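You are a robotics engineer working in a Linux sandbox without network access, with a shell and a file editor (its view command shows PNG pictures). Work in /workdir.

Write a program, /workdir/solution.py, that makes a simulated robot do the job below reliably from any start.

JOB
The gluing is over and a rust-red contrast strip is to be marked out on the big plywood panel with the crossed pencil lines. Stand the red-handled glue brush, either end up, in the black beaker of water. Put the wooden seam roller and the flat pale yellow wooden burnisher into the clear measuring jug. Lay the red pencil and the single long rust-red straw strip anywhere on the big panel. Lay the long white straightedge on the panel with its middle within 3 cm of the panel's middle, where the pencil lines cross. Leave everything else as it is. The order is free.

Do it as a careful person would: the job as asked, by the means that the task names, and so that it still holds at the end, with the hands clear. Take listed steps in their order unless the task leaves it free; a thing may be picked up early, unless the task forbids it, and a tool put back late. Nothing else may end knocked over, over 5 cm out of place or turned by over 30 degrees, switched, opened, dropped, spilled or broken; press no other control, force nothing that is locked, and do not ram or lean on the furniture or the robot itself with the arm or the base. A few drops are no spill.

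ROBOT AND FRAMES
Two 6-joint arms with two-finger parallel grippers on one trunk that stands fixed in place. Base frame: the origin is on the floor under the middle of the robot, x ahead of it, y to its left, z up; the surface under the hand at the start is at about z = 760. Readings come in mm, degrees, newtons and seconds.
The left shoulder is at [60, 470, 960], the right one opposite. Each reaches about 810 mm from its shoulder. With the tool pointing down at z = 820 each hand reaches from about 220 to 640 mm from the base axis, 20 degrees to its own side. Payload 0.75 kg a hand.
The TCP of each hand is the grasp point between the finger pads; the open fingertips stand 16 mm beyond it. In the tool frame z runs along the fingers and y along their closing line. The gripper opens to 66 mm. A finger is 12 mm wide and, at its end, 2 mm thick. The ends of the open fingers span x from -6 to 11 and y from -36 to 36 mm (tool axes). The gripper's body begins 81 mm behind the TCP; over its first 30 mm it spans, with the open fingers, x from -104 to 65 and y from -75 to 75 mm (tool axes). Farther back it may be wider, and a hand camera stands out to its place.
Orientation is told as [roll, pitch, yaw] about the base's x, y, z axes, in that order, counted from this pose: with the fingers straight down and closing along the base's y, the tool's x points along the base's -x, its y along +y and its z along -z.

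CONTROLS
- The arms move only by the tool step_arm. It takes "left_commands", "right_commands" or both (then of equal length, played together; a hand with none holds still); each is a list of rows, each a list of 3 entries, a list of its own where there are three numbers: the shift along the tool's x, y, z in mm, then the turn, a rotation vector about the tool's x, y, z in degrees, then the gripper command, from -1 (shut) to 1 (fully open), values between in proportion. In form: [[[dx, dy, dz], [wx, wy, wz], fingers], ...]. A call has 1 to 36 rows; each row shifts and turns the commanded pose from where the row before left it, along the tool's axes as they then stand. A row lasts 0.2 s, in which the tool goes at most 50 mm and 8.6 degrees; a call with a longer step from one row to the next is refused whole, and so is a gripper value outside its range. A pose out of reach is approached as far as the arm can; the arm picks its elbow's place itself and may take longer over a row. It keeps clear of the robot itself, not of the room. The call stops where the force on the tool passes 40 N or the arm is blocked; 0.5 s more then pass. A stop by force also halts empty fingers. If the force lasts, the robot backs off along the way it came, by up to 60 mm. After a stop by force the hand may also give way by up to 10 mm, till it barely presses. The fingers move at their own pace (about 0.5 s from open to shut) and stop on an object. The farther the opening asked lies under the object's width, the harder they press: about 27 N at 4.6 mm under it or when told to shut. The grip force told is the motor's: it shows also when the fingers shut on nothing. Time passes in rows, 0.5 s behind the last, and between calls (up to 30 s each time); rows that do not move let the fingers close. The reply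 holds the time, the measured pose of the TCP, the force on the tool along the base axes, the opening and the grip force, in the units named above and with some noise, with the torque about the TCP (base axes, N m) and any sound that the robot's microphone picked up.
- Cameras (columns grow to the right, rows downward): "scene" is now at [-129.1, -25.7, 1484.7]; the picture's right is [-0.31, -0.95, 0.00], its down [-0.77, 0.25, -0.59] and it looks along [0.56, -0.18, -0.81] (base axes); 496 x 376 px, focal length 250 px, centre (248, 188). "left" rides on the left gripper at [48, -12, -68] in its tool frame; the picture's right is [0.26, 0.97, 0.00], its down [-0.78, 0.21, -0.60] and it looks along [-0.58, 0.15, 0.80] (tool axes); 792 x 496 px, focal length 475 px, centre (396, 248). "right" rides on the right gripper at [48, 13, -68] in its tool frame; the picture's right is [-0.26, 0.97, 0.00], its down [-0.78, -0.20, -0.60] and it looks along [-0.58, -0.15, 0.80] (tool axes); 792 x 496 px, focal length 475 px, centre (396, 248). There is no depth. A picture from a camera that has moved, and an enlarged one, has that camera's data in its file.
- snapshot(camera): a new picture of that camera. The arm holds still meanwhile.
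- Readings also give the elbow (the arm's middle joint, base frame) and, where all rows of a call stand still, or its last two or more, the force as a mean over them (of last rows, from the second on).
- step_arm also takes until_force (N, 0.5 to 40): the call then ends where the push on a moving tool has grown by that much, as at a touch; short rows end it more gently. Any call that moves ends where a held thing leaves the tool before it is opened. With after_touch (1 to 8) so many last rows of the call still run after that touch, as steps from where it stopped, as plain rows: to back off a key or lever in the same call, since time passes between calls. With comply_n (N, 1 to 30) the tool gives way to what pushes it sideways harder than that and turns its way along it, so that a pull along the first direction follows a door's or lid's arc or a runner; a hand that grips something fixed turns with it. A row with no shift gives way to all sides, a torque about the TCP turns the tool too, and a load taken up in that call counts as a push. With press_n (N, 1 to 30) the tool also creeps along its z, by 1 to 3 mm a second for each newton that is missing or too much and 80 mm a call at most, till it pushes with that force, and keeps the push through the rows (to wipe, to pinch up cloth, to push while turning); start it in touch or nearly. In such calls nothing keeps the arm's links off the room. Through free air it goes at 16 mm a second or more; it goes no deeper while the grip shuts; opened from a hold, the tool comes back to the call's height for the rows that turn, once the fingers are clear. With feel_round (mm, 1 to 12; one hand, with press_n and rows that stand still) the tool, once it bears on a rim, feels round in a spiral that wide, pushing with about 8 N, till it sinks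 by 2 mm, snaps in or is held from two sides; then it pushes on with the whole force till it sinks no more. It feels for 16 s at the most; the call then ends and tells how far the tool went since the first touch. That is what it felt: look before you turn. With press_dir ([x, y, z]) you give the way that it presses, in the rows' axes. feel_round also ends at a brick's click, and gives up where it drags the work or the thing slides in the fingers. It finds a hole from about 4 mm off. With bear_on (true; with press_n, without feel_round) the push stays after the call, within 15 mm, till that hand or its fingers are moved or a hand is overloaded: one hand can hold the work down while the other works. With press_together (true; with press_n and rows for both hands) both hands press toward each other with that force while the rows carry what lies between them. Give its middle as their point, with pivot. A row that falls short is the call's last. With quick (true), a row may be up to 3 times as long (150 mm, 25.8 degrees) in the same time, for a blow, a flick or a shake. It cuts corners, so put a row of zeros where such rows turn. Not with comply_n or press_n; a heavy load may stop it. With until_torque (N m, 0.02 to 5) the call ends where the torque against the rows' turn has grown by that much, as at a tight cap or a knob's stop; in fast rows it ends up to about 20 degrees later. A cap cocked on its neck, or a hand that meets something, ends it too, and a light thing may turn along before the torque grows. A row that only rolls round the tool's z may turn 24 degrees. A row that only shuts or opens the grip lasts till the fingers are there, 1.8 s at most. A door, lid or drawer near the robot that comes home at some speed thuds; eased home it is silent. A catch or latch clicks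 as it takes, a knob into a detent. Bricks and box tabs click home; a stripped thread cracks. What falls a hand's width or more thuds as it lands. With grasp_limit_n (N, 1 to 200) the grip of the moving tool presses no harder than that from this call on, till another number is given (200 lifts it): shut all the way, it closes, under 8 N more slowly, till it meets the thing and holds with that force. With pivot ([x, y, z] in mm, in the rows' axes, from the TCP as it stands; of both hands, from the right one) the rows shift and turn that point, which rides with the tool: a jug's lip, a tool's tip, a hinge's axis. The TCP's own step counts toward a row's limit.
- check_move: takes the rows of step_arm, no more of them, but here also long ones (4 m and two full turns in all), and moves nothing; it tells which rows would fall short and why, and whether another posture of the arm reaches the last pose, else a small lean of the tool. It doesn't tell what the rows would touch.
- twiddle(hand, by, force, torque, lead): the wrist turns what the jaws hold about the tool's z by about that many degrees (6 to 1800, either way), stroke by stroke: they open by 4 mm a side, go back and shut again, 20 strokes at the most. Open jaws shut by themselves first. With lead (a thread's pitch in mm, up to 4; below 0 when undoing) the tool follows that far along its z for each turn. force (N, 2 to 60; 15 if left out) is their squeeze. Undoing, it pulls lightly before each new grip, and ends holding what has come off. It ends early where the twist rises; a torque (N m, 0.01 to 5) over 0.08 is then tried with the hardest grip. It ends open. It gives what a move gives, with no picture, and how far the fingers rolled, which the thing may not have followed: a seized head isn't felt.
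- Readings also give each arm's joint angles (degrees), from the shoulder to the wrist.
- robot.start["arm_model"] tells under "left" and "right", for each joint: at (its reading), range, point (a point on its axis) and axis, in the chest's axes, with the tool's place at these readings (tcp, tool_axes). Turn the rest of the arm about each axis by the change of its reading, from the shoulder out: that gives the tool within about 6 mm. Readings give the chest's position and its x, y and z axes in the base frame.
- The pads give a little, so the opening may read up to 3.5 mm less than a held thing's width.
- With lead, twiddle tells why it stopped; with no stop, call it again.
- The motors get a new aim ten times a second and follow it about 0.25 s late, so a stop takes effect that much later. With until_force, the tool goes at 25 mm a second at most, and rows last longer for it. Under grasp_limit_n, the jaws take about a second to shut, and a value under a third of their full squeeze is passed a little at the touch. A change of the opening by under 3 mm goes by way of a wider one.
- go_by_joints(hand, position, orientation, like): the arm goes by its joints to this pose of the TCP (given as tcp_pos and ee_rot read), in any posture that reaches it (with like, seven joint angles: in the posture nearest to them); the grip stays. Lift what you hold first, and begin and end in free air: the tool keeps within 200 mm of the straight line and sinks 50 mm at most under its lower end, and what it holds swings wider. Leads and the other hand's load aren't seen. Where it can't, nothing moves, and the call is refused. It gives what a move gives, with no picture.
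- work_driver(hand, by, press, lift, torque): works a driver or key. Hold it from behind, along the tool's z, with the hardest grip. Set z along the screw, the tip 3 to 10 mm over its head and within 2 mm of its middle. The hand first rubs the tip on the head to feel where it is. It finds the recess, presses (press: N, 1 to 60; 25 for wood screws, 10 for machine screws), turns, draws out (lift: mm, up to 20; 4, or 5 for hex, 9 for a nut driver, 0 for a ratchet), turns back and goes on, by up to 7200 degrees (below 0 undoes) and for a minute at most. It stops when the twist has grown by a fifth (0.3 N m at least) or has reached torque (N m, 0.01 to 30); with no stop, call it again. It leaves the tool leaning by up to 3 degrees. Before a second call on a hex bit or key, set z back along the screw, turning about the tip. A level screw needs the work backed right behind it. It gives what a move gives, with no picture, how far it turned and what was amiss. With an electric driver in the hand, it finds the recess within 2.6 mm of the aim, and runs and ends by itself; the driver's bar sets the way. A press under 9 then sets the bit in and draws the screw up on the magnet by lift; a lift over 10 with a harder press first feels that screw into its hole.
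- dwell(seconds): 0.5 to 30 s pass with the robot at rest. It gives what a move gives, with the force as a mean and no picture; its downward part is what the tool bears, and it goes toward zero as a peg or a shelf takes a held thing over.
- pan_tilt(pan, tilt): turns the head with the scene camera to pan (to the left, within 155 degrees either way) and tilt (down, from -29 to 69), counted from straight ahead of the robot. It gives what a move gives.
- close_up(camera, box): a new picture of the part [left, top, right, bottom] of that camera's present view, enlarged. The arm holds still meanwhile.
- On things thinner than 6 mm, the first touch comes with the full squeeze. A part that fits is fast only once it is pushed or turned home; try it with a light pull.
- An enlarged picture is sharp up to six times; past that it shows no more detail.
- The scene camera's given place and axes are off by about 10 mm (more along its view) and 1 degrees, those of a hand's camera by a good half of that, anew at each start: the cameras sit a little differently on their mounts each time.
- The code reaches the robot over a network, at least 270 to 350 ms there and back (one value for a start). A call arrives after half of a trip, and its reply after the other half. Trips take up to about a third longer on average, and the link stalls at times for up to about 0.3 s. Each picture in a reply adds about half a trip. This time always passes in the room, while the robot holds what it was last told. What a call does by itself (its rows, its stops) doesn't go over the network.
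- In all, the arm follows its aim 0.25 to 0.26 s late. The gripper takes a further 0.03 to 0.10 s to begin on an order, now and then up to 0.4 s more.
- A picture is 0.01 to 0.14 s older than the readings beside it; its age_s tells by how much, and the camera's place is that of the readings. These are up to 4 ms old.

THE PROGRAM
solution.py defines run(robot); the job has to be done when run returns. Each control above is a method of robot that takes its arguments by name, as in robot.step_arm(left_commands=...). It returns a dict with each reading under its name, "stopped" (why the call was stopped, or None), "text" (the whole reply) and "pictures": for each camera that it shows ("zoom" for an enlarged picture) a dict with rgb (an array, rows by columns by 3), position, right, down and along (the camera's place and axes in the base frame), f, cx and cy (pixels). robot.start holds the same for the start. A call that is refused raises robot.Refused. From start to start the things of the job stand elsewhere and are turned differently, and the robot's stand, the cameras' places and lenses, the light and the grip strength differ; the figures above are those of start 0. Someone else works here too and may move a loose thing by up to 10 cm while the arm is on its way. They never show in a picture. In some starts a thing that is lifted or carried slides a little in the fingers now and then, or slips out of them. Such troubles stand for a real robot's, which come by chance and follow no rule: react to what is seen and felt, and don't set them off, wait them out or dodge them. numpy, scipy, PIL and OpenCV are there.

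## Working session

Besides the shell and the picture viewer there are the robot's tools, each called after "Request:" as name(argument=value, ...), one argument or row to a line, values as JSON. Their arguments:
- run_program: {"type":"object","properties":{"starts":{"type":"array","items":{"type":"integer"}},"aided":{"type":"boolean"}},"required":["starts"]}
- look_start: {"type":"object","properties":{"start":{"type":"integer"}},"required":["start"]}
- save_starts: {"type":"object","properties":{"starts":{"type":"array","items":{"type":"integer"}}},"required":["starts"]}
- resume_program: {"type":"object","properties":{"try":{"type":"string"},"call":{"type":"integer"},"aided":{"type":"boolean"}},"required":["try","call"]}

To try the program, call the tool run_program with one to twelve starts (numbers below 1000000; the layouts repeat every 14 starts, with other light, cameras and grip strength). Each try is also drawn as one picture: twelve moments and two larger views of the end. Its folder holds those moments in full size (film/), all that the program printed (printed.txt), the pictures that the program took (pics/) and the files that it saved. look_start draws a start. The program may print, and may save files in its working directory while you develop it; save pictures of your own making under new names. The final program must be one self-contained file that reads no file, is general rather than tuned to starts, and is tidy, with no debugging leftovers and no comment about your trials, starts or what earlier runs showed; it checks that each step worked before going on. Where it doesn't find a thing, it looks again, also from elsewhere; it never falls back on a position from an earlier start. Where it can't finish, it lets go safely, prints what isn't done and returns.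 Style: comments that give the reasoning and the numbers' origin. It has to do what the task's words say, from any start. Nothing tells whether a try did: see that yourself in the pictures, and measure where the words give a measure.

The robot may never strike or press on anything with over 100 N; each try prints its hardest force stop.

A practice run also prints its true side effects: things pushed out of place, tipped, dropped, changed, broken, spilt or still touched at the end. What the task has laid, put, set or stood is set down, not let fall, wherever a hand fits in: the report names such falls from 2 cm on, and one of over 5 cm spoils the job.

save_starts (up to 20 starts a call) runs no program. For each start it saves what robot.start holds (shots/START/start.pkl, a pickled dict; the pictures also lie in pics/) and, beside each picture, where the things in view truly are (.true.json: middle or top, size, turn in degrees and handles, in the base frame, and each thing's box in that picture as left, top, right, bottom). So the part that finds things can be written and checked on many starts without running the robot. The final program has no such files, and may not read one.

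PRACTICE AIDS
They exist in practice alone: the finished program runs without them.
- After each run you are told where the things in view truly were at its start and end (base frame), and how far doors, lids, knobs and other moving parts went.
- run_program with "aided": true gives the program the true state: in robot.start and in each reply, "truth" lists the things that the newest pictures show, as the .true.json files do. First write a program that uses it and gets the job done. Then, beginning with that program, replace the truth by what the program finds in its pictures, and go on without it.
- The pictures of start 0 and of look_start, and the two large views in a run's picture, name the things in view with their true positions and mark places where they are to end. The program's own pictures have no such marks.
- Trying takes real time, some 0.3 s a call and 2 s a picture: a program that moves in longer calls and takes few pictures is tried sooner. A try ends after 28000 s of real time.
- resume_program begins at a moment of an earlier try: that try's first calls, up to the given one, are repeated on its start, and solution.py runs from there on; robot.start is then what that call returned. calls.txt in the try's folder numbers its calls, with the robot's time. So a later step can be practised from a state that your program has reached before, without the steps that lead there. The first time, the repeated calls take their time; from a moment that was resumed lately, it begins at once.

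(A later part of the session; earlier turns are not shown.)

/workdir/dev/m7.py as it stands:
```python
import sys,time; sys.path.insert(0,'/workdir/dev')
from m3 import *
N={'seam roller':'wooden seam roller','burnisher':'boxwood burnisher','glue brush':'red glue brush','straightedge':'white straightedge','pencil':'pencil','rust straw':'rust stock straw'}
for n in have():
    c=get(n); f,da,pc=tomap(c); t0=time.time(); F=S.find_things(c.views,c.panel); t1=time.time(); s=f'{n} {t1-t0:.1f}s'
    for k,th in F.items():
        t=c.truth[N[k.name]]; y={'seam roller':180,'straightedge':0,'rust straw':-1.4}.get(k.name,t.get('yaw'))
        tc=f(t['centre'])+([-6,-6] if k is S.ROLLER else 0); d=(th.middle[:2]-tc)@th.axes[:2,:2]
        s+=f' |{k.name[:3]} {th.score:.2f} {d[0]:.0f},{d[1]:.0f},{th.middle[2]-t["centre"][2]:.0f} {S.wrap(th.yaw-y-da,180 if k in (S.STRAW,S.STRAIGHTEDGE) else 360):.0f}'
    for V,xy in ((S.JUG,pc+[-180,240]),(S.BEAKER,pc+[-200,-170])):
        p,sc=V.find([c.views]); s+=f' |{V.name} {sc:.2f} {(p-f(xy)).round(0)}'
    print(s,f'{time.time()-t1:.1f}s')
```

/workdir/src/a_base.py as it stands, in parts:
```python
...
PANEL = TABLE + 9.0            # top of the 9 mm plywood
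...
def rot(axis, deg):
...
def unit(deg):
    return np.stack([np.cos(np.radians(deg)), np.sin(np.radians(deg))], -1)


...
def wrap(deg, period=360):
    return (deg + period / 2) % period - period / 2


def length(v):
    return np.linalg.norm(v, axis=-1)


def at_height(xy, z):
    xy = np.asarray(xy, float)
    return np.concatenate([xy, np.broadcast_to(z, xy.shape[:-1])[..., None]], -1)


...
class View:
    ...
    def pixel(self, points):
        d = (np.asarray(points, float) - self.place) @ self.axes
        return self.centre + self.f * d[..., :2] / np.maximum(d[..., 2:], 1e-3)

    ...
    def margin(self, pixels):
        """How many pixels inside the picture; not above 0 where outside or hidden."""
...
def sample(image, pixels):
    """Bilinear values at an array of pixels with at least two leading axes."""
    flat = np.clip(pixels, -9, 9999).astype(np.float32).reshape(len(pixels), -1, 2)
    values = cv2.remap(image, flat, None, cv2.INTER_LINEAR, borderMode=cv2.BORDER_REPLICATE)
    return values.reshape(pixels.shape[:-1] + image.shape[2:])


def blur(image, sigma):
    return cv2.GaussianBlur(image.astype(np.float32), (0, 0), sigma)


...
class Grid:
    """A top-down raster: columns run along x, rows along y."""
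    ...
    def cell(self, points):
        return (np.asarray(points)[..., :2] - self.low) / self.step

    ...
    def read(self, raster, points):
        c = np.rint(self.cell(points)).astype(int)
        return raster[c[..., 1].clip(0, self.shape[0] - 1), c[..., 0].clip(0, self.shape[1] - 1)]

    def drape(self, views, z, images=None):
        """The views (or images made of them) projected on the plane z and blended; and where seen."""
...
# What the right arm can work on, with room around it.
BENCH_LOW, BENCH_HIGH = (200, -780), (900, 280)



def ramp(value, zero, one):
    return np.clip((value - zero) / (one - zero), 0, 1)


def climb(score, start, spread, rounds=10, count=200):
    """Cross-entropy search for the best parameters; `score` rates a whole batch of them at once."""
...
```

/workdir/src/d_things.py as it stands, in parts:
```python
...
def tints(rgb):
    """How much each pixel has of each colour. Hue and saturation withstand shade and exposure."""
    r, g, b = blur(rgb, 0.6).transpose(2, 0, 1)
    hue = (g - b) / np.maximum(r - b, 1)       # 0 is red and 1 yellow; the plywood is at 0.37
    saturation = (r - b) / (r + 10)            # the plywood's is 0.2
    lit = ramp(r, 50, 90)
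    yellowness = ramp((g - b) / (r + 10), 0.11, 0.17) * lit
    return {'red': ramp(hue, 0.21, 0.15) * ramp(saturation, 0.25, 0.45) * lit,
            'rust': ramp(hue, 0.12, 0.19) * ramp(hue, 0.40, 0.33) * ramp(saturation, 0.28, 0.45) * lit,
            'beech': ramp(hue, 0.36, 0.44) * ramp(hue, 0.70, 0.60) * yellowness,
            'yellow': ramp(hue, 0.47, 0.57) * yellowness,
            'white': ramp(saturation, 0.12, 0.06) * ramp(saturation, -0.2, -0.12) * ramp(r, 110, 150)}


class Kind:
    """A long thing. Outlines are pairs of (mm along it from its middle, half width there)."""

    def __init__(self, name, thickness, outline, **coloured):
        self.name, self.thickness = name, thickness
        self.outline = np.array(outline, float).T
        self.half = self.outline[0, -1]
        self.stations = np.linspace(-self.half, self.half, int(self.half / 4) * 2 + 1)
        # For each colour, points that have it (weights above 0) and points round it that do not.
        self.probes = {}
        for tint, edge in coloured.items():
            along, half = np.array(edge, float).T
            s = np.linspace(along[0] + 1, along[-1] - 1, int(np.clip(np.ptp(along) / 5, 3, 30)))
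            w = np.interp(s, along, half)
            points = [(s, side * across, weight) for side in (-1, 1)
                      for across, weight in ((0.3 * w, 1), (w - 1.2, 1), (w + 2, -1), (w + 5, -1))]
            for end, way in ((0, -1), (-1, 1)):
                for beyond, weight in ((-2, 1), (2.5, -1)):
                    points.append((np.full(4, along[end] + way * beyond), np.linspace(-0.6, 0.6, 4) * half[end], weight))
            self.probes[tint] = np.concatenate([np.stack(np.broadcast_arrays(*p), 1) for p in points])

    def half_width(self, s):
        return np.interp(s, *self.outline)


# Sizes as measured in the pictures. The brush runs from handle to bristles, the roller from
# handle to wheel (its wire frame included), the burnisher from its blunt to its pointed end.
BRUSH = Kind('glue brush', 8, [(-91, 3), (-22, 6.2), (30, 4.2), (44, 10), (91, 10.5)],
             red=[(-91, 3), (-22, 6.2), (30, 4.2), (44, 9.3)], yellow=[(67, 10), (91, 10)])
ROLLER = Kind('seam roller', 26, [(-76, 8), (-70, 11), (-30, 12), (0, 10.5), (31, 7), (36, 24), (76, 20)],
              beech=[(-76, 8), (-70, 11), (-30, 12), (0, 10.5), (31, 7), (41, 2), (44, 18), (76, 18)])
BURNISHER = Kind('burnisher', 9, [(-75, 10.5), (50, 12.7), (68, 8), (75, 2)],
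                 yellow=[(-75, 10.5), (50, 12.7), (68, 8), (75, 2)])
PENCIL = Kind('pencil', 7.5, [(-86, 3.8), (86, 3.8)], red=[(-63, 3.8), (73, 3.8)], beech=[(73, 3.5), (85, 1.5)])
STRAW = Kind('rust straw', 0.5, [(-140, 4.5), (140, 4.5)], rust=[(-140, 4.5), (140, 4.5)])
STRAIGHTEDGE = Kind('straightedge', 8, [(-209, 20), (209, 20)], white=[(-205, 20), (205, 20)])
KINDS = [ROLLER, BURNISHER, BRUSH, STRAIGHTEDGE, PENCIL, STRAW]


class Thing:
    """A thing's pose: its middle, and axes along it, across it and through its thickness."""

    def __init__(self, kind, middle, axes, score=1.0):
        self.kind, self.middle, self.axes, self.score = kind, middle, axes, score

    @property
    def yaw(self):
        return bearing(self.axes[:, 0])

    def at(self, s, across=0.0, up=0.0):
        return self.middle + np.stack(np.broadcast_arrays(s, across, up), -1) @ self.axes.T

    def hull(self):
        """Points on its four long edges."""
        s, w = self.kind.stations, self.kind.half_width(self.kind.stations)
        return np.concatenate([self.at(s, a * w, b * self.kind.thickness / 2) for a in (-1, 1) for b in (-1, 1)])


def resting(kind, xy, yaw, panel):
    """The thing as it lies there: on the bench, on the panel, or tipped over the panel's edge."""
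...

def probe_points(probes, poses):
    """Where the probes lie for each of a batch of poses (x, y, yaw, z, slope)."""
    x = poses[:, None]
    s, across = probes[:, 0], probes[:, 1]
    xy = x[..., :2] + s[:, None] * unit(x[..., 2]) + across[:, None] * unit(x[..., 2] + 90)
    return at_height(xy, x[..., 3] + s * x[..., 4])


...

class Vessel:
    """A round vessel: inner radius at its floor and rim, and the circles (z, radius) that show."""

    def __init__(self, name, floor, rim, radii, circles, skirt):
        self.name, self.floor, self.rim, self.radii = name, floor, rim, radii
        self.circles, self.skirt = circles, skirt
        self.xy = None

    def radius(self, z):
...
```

View /workdir/view/a.png

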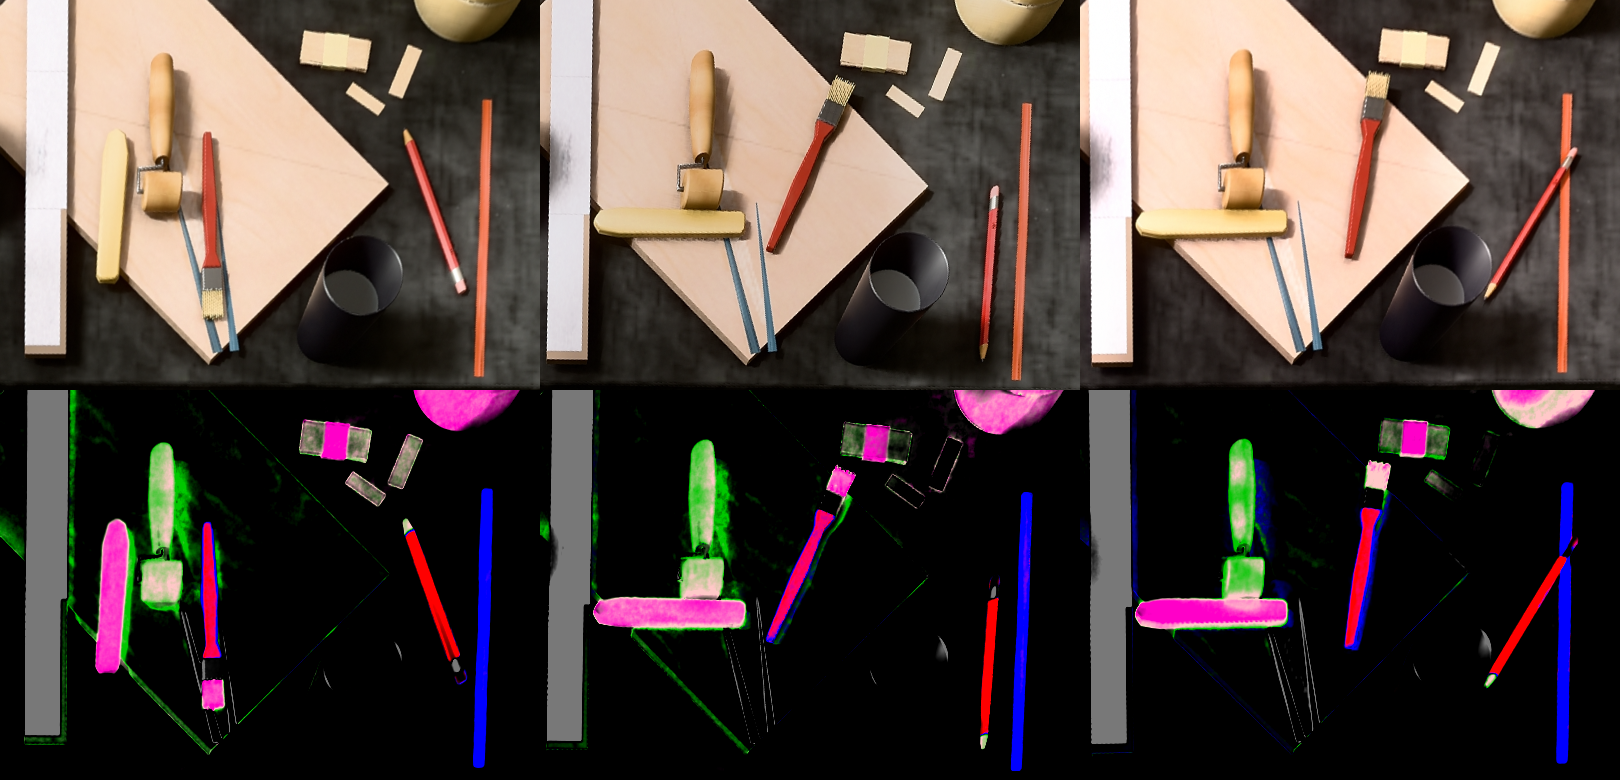

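```bash
cd /workdir && python3 - <<'E'
import re
s=open('src/d_things.py').read()
s=s.replace("""    yellowness = ramp((g - b) / (r + 10), 0.11, 0.17) * lit
""","""    yellowness = ramp((g - b) / (r + 60), 0.115, 0.155) * lit      # shadows on the plywood stay under this
""")
a=s.index('class Kind:'); b=s.index('class Thing:')
s=s[:a]+'''class Kind:
    """A long thing. Outlines are pairs of (mm along it from its middle, half width there)."""

    def __init__(self, name, thickness, flank, outline, **coloured):
        self.name, self.thickness = name, thickness
        self.flank = flank         # heights of its near and far contour in a slanting view
        self.outline = np.array(outline, float).T
        self.half = self.outline[0, -1]
        self.stations = np.linspace(-self.half, self.half, int(self.half / 4) * 2 + 1)
        # For each colour, points that have it (weight 1) and points round it that do not (-1):
        # rows of place along and across, weight, and the outline's normal along and across.
        self.probes = {}
        for tint, edge in coloured.items():
            along, half = np.array(edge, float).T
            s = np.linspace(along[0] + 1, along[-1] - 1, int(np.clip(np.ptp(along) / 5, 3, 30)))
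            w = np.interp(s, along, half)
            points = [(s, side * across, weight, 0, side) for side in (-1, 1)
                      for across, weight in ((0.3 * w, 1), (w - 1.2, 1), (w + 2, -1), (w + 5, -1))]
            points += [(along[end] + way * beyond, np.linspace(-0.6, 0.6, 4) * half[end], weight, way, 0)
                       for end, way in ((0, -1), (-1, 1)) for beyond, weight in ((-2, 1), (2.5, -1))]
            self.probes[tint] = np.concatenate([np.stack(np.broadcast_arrays(*p), 1) for p in points])

    def half_width(self, s):
        return np.interp(s, *self.outline)


# Sizes as measured in the pictures. The brush runs from handle to bristles, the roller from
# handle to wheel (its wire frame included), the burnisher from its blunt to its pointed end.
BRUSH = Kind('glue brush', 8, (-2.5, 2.5), [(-91, 3), (-22, 6.2), (30, 4.2), (44, 10), (91, 10.5)],
             red=[(-91, 3), (-22, 6.2), (30, 4.2), (44, 9.3)], yellow=[(67, 10), (91, 10)])
ROLLER = Kind('seam roller', 26, (-4, 4), [(-76, 8), (-70, 11), (-30, 12), (0, 10.5), (31, 7), (36, 24), (76, 20)],
              beech=[(-76, 8), (-70, 11), (-30, 12), (0, 10.5), (31, 7), (41, 2), (44, 18), (76, 18)])
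BURNISHER = Kind('burnisher', 9, (-3, 3), [(-75, 10.5), (50, 12.7), (68, 8), (75, 2)],
                 yellow=[(-75, 10.5), (50, 12.7), (68, 8), (75, 2)])
PENCIL = Kind('pencil', 7.5, (-1.5, 1.5), [(-86, 3.8), (86, 3.8)],
              red=[(-63, 3.8), (73, 3.8)], beech=[(73, 3.5), (85, 1.5)])
STRAW = Kind('rust straw', 0.5, (0, 0), [(-140, 4.5), (140, 4.5)], rust=[(-140, 4.5), (140, 4.5)])
STRAIGHTEDGE = Kind('straightedge', 8, (4, 4), [(-209, 20), (209, 20)], white=[(-205, 20), (205, 20)])
KINDS = [ROLLER, BURNISHER, BRUSH, STRAIGHTEDGE, PENCIL, STRAW]
LOOK_ALIKES = [{BRUSH, PENCIL}, {ROLLER, BURNISHER}]


'''+s[b:]
a=s.index('def probe_points'); b=s.index('class Vessel:')
s=s[:a]+'''def probe_points(probes, poses, lift=0.0):
    """Where the probes lie for each of a batch of poses (x, y, yaw, z, slope)."""
    x = poses[:, None]
    s, across = probes[:, 0], probes[:, 1]
    xy = x[..., :2] + s[:, None] * unit(x[..., 2]) + across[:, None] * unit(x[..., 2] + 90)
    return at_height(xy, x[..., 3] + s * x[..., 4] + lift)


def refine(thing, views, panel, stereo=False):
    """Fits the outline to the views. With `stereo` they also tell its height and slope."""
    kind = thing.kind
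    start = np.r_[thing.middle[:2], thing.yaw, thing.middle[2], thing.axes[2, 0]]
    parts = []
    for view in views:
        for tint, probes in kind.probes.items():
            points = probe_points(probes, start[None])[0]
            seen = view.margin(view.pixel(points)) > 4
            if seen.any():
                view.tints = view.tints or tints(view.rgb)
                far = (((points - view.place) @ thing.axes)[:, :2] * probes[:, 3:]).sum(1) > 0
                image = blur(view.tints[tint], 0.8 * view.f / length(thing.middle - view.place))
                parts.append((view, probes[seen], np.take(kind.flank, far[seen]), image))
    weight = sum((part[1][:, 2] > 0).sum() for part in parts)
    if weight < 0.4 * sum((probes[:, 2] > 0).sum() for probes in kind.probes.values()):
        return Thing(kind, thing.middle, thing.axes, 0.0)

    def match(poses):
        return sum(sample(image, view.pixel(probe_points(probes, poses, lift))) @ probes[:, 2]
                   for view, probes, lift, image in parts) / weight

    # What the views leave open stays as it was: a shift of 10 mm costs a little of the score.
    scale = np.array([10, 10, 600 / kind.half, 6, 8 / kind.half])
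    best = climb(lambda poses: match(poses) - 0.01 * (((poses - start) / scale) ** 2).sum(1),
                 start, 0.35 * scale * [1, 1, 1, stereo, stereo], rounds=12 if stereo else 7, count=120)
    # Only the ends tell the place along it, so that is searched by itself.
    slides = np.arange(-kind.half, kind.half, 1.0)
    poses = best + slides[:, None] * np.r_[unit(best[2]), 0, best[4], 0]
    scores = match(poses)
    best = poses[np.argmax(ndimage.gaussian_filter1d(scores, 2) - 0.03 * np.abs(slides) / kind.half)]
    if stereo:
        found = Thing(kind, best[[0, 1, 3]], rot('z', best[2]) @ rot('y', -np.degrees(best[4])))
    else:
        found = resting(kind, best[:2], best[2], panel)
    found.score = scores.max()
    return found


def find_things(views, panel, kinds=KINDS):
    """The things that show in views taken from one place, by kind."""
    grid = Grid((BENCH_EDGE, BENCH_LOW[1]), BENCH_HIGH, 1.5)
    maps = tints(grid.drape(views, PANEL + 2)[0])
    matches = []
    for kind in kinds:
        # Any pixel of the main colour may be the middle, with the thing running as the edges there do.
        image = maps[next(iter(kind.probes))]
        gy, gx = np.gradient(blur(image, 1.5))
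        grain = np.degrees(np.arctan2(blur(2 * gx * gy, 14), blur(gx * gx - gy * gy, 14))) / 2 + 90
        cells = np.argwhere((image > 0.5) & (grid.xy[..., 0] > BENCH_EDGE + 30))
        cells = tuple(cells[::len(cells) // 4000 + 1].T)
        if len(cells[0]) == 0:
            continue
        poses = np.concatenate([np.c_[grid.xy[cells], grain[cells] + flip, np.zeros((len(cells[0]), 2))]
                                for flip in (0, 180)])
        scores = sum(sample(maps[tint], grid.cell(probe_points(probes, poses))) @ probes[:, 2]
                     for tint, probes in kind.probes.items())
        for _ in range(4):
            x = poses[np.argmax(scores)]
            scores[(length(poses[:, :2] - x[:2]) < 0.7 * kind.half) & (np.abs(wrap(poses[:, 2] - x[2])) < 20)] = -np.inf
            match = refine(resting(kind, x[:2], x[2], panel), views, panel)
            if match.score > 0.3:       # once more, as its height is known only once its place is
                matches.append(refine(match, views, panel))
    found = {}
    for match in sorted(matches, key=lambda thing: -thing.score):
        taken = any({match.kind, kind} in LOOK_ALIKES and abs(wrap(match.yaw - other.yaw, 180)) < 10
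                    and (np.abs((match.middle - other.middle) @ other.axes)[:2] < (80, 6)).all()
                    for kind, other in found.items())
        if match.score > FOUND and match.kind not in found and not taken:
            found[match.kind] = match
    return found


'''+s[b:]
s=s.replace("LOOK_ALIKES = [{BRUSH, PENCIL}, {ROLLER, BURNISHER}]\n","LOOK_ALIKES = [{BRUSH, PENCIL}, {ROLLER, BURNISHER}]\nFOUND = 0.5                    # a thing's own outline scores 0.7 to 0.95, chance likenesses under 0.5\n")
open('src/d_things.py','w').write(s)
s=open('src/a_base.py').read()
s=s.replace("BENCH_LOW, BENCH_HIGH = (200, -780), (900, 280)\n","BENCH_LOW, BENCH_HIGH = (200, -780), (900, 280)\nBENCH_EDGE = 265               # nearer than this the cameras see past the bench's front\n")
open('src/a_base.py','w').write(s)
E
sed -i 's/^    for V,xy in/    for V,xy in () and /' dev/m7.py; python3 dev/m7.py
```

```text
14 2.8s |bur 0.91 -0,-1,-0 -0 |glu 0.91 -0,-0,0 -0 |str 0.87 4,0,0 0 |pen 0.84 -2,0,-0 0 |rus 0.82 -1,1,0 0 |sea 0.75 2,0,0 0 0.0s
16 2.2s |bur 0.90 -0,1,-0 -0 |str 0.89 -4,0,0 -0 |pen 0.85 -1,-0,-0 -0 |glu 0.84 2,-0,0 -1 |rus 0.84 0,-0,0 0 |sea 0.69 -2,1,0 0 0.0s
17 2.5s |bur 0.89 1,1,-0 -1 |glu 0.89 3,-0,0 0 |str 0.88 4,-0,0 -0 |pen 0.83 -1,0,-0 -0 |rus 0.77 -1,0,-1 -0 |sea 0.73 -2,1,0 0 0.0s
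18 2.7s |bur 0.93 -0,0,0 0 |rus 0.91 0,-0,0 0 |pen 0.87 -1,-1,-0 0 |str 0.82 -4,0,0 0 |glu 0.74 2,1,0 -1 |sea 0.73 -1,0,0 0 0.0s
20 2.5s |pen 0.89 -2,0,-0 -0 |str 0.89 -3,-0,0 0 |bur 0.88 -2,-1,-0 -0 |glu 0.83 1,0,0 0 |rus 0.78 -0,0,0 0 |sea 0.71 -2,0,0 0 0.0s
22 3.3s |glu 0.85 2,0,0 0 |rus 0.85 -0,-0,0 0 |str 0.84 4,-0,0 -0 |bur 0.80 0,-0,0 -0 |pen 0.78 1,0,-0 0 |sea 0.73 0,0,0 0 0.0s
23 2.4s |bur 0.89 -1,0,0 -0 |glu 0.82 2,-0,0 -1 |str 0.81 -4,0,0 0 |sea 0.78 -0,0,0 0 |pen 0.77 0,-1,-0 -0 |rus 0.67 -2,-1,0 -1 0.0s
25 2.3s |pen 0.87 -1,-0,-0 0 |glu 0.86 1,0,0 -0 |rus 0.86 -0,0,0 0 |str 0.86 -4,1,0 0 |bur 0.67 1,0,-0 0 |sea 0.62 -1,1,0 0 0.0s
27 2.3s |bur 0.92 -0,-0,0 -0 |rus 0.85 -0,-0,0 0 |pen 0.84 2,0,-0 0 |sea 0.83 3,0,0 0 |str 0.82 4,-1,0 0 |glu 0.65 2,0,0 -0 0.0s
29 2.6s |str 0.86 -4,0,0 0 |bur 0.85 1,0,0 0 |pen 0.83 1,0,-0 -1 |rus 0.77 -1,0,-1 -0 |sea 0.75 -1,0,0 0 |glu 0.65 1,-1,0 1 0.0s
33 2.7s |bur 0.90 0,0,0 0 |glu 0.83 2,0,0 0 |pen 0.82 1,0,-0 -1 |str 0.82 -3,0,1 0 |rus 0.77 20,0,-1 -0 |sea 0.75 -1,1,0 0 0.0s
35 2.8s |bur 0.89 -1,-0,0 0 |str 0.84 4,-0,0 0 |glu 0.79 -3,-0,0 0 |rus 0.78 -0,1,0 1 |pen 0.78 2,-0,-0 1 |sea 0.74 -1,0,0 0 0.0s
38 2.8s |glu 0.90 3,0,0 0 |pen 0.89 -2,-1,-0 -0 |str 0.85 -5,0,0 -0 |rus 0.79 1,-0,-1 -0 |sea 0.75 -3,1,0 0 |bur 0.69 0,-1,-0 0 0.0s
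40 2.5s |bur 0.87 -1,0,0 0 |glu 0.85 2,-0,0 -0 |rus 0.82 -1,1,-1 0 |pen 0.79 1,-0,-0 -1 |str 0.78 4,-0,0 0 |sea 0.75 2,0,0 0 0.0s
```

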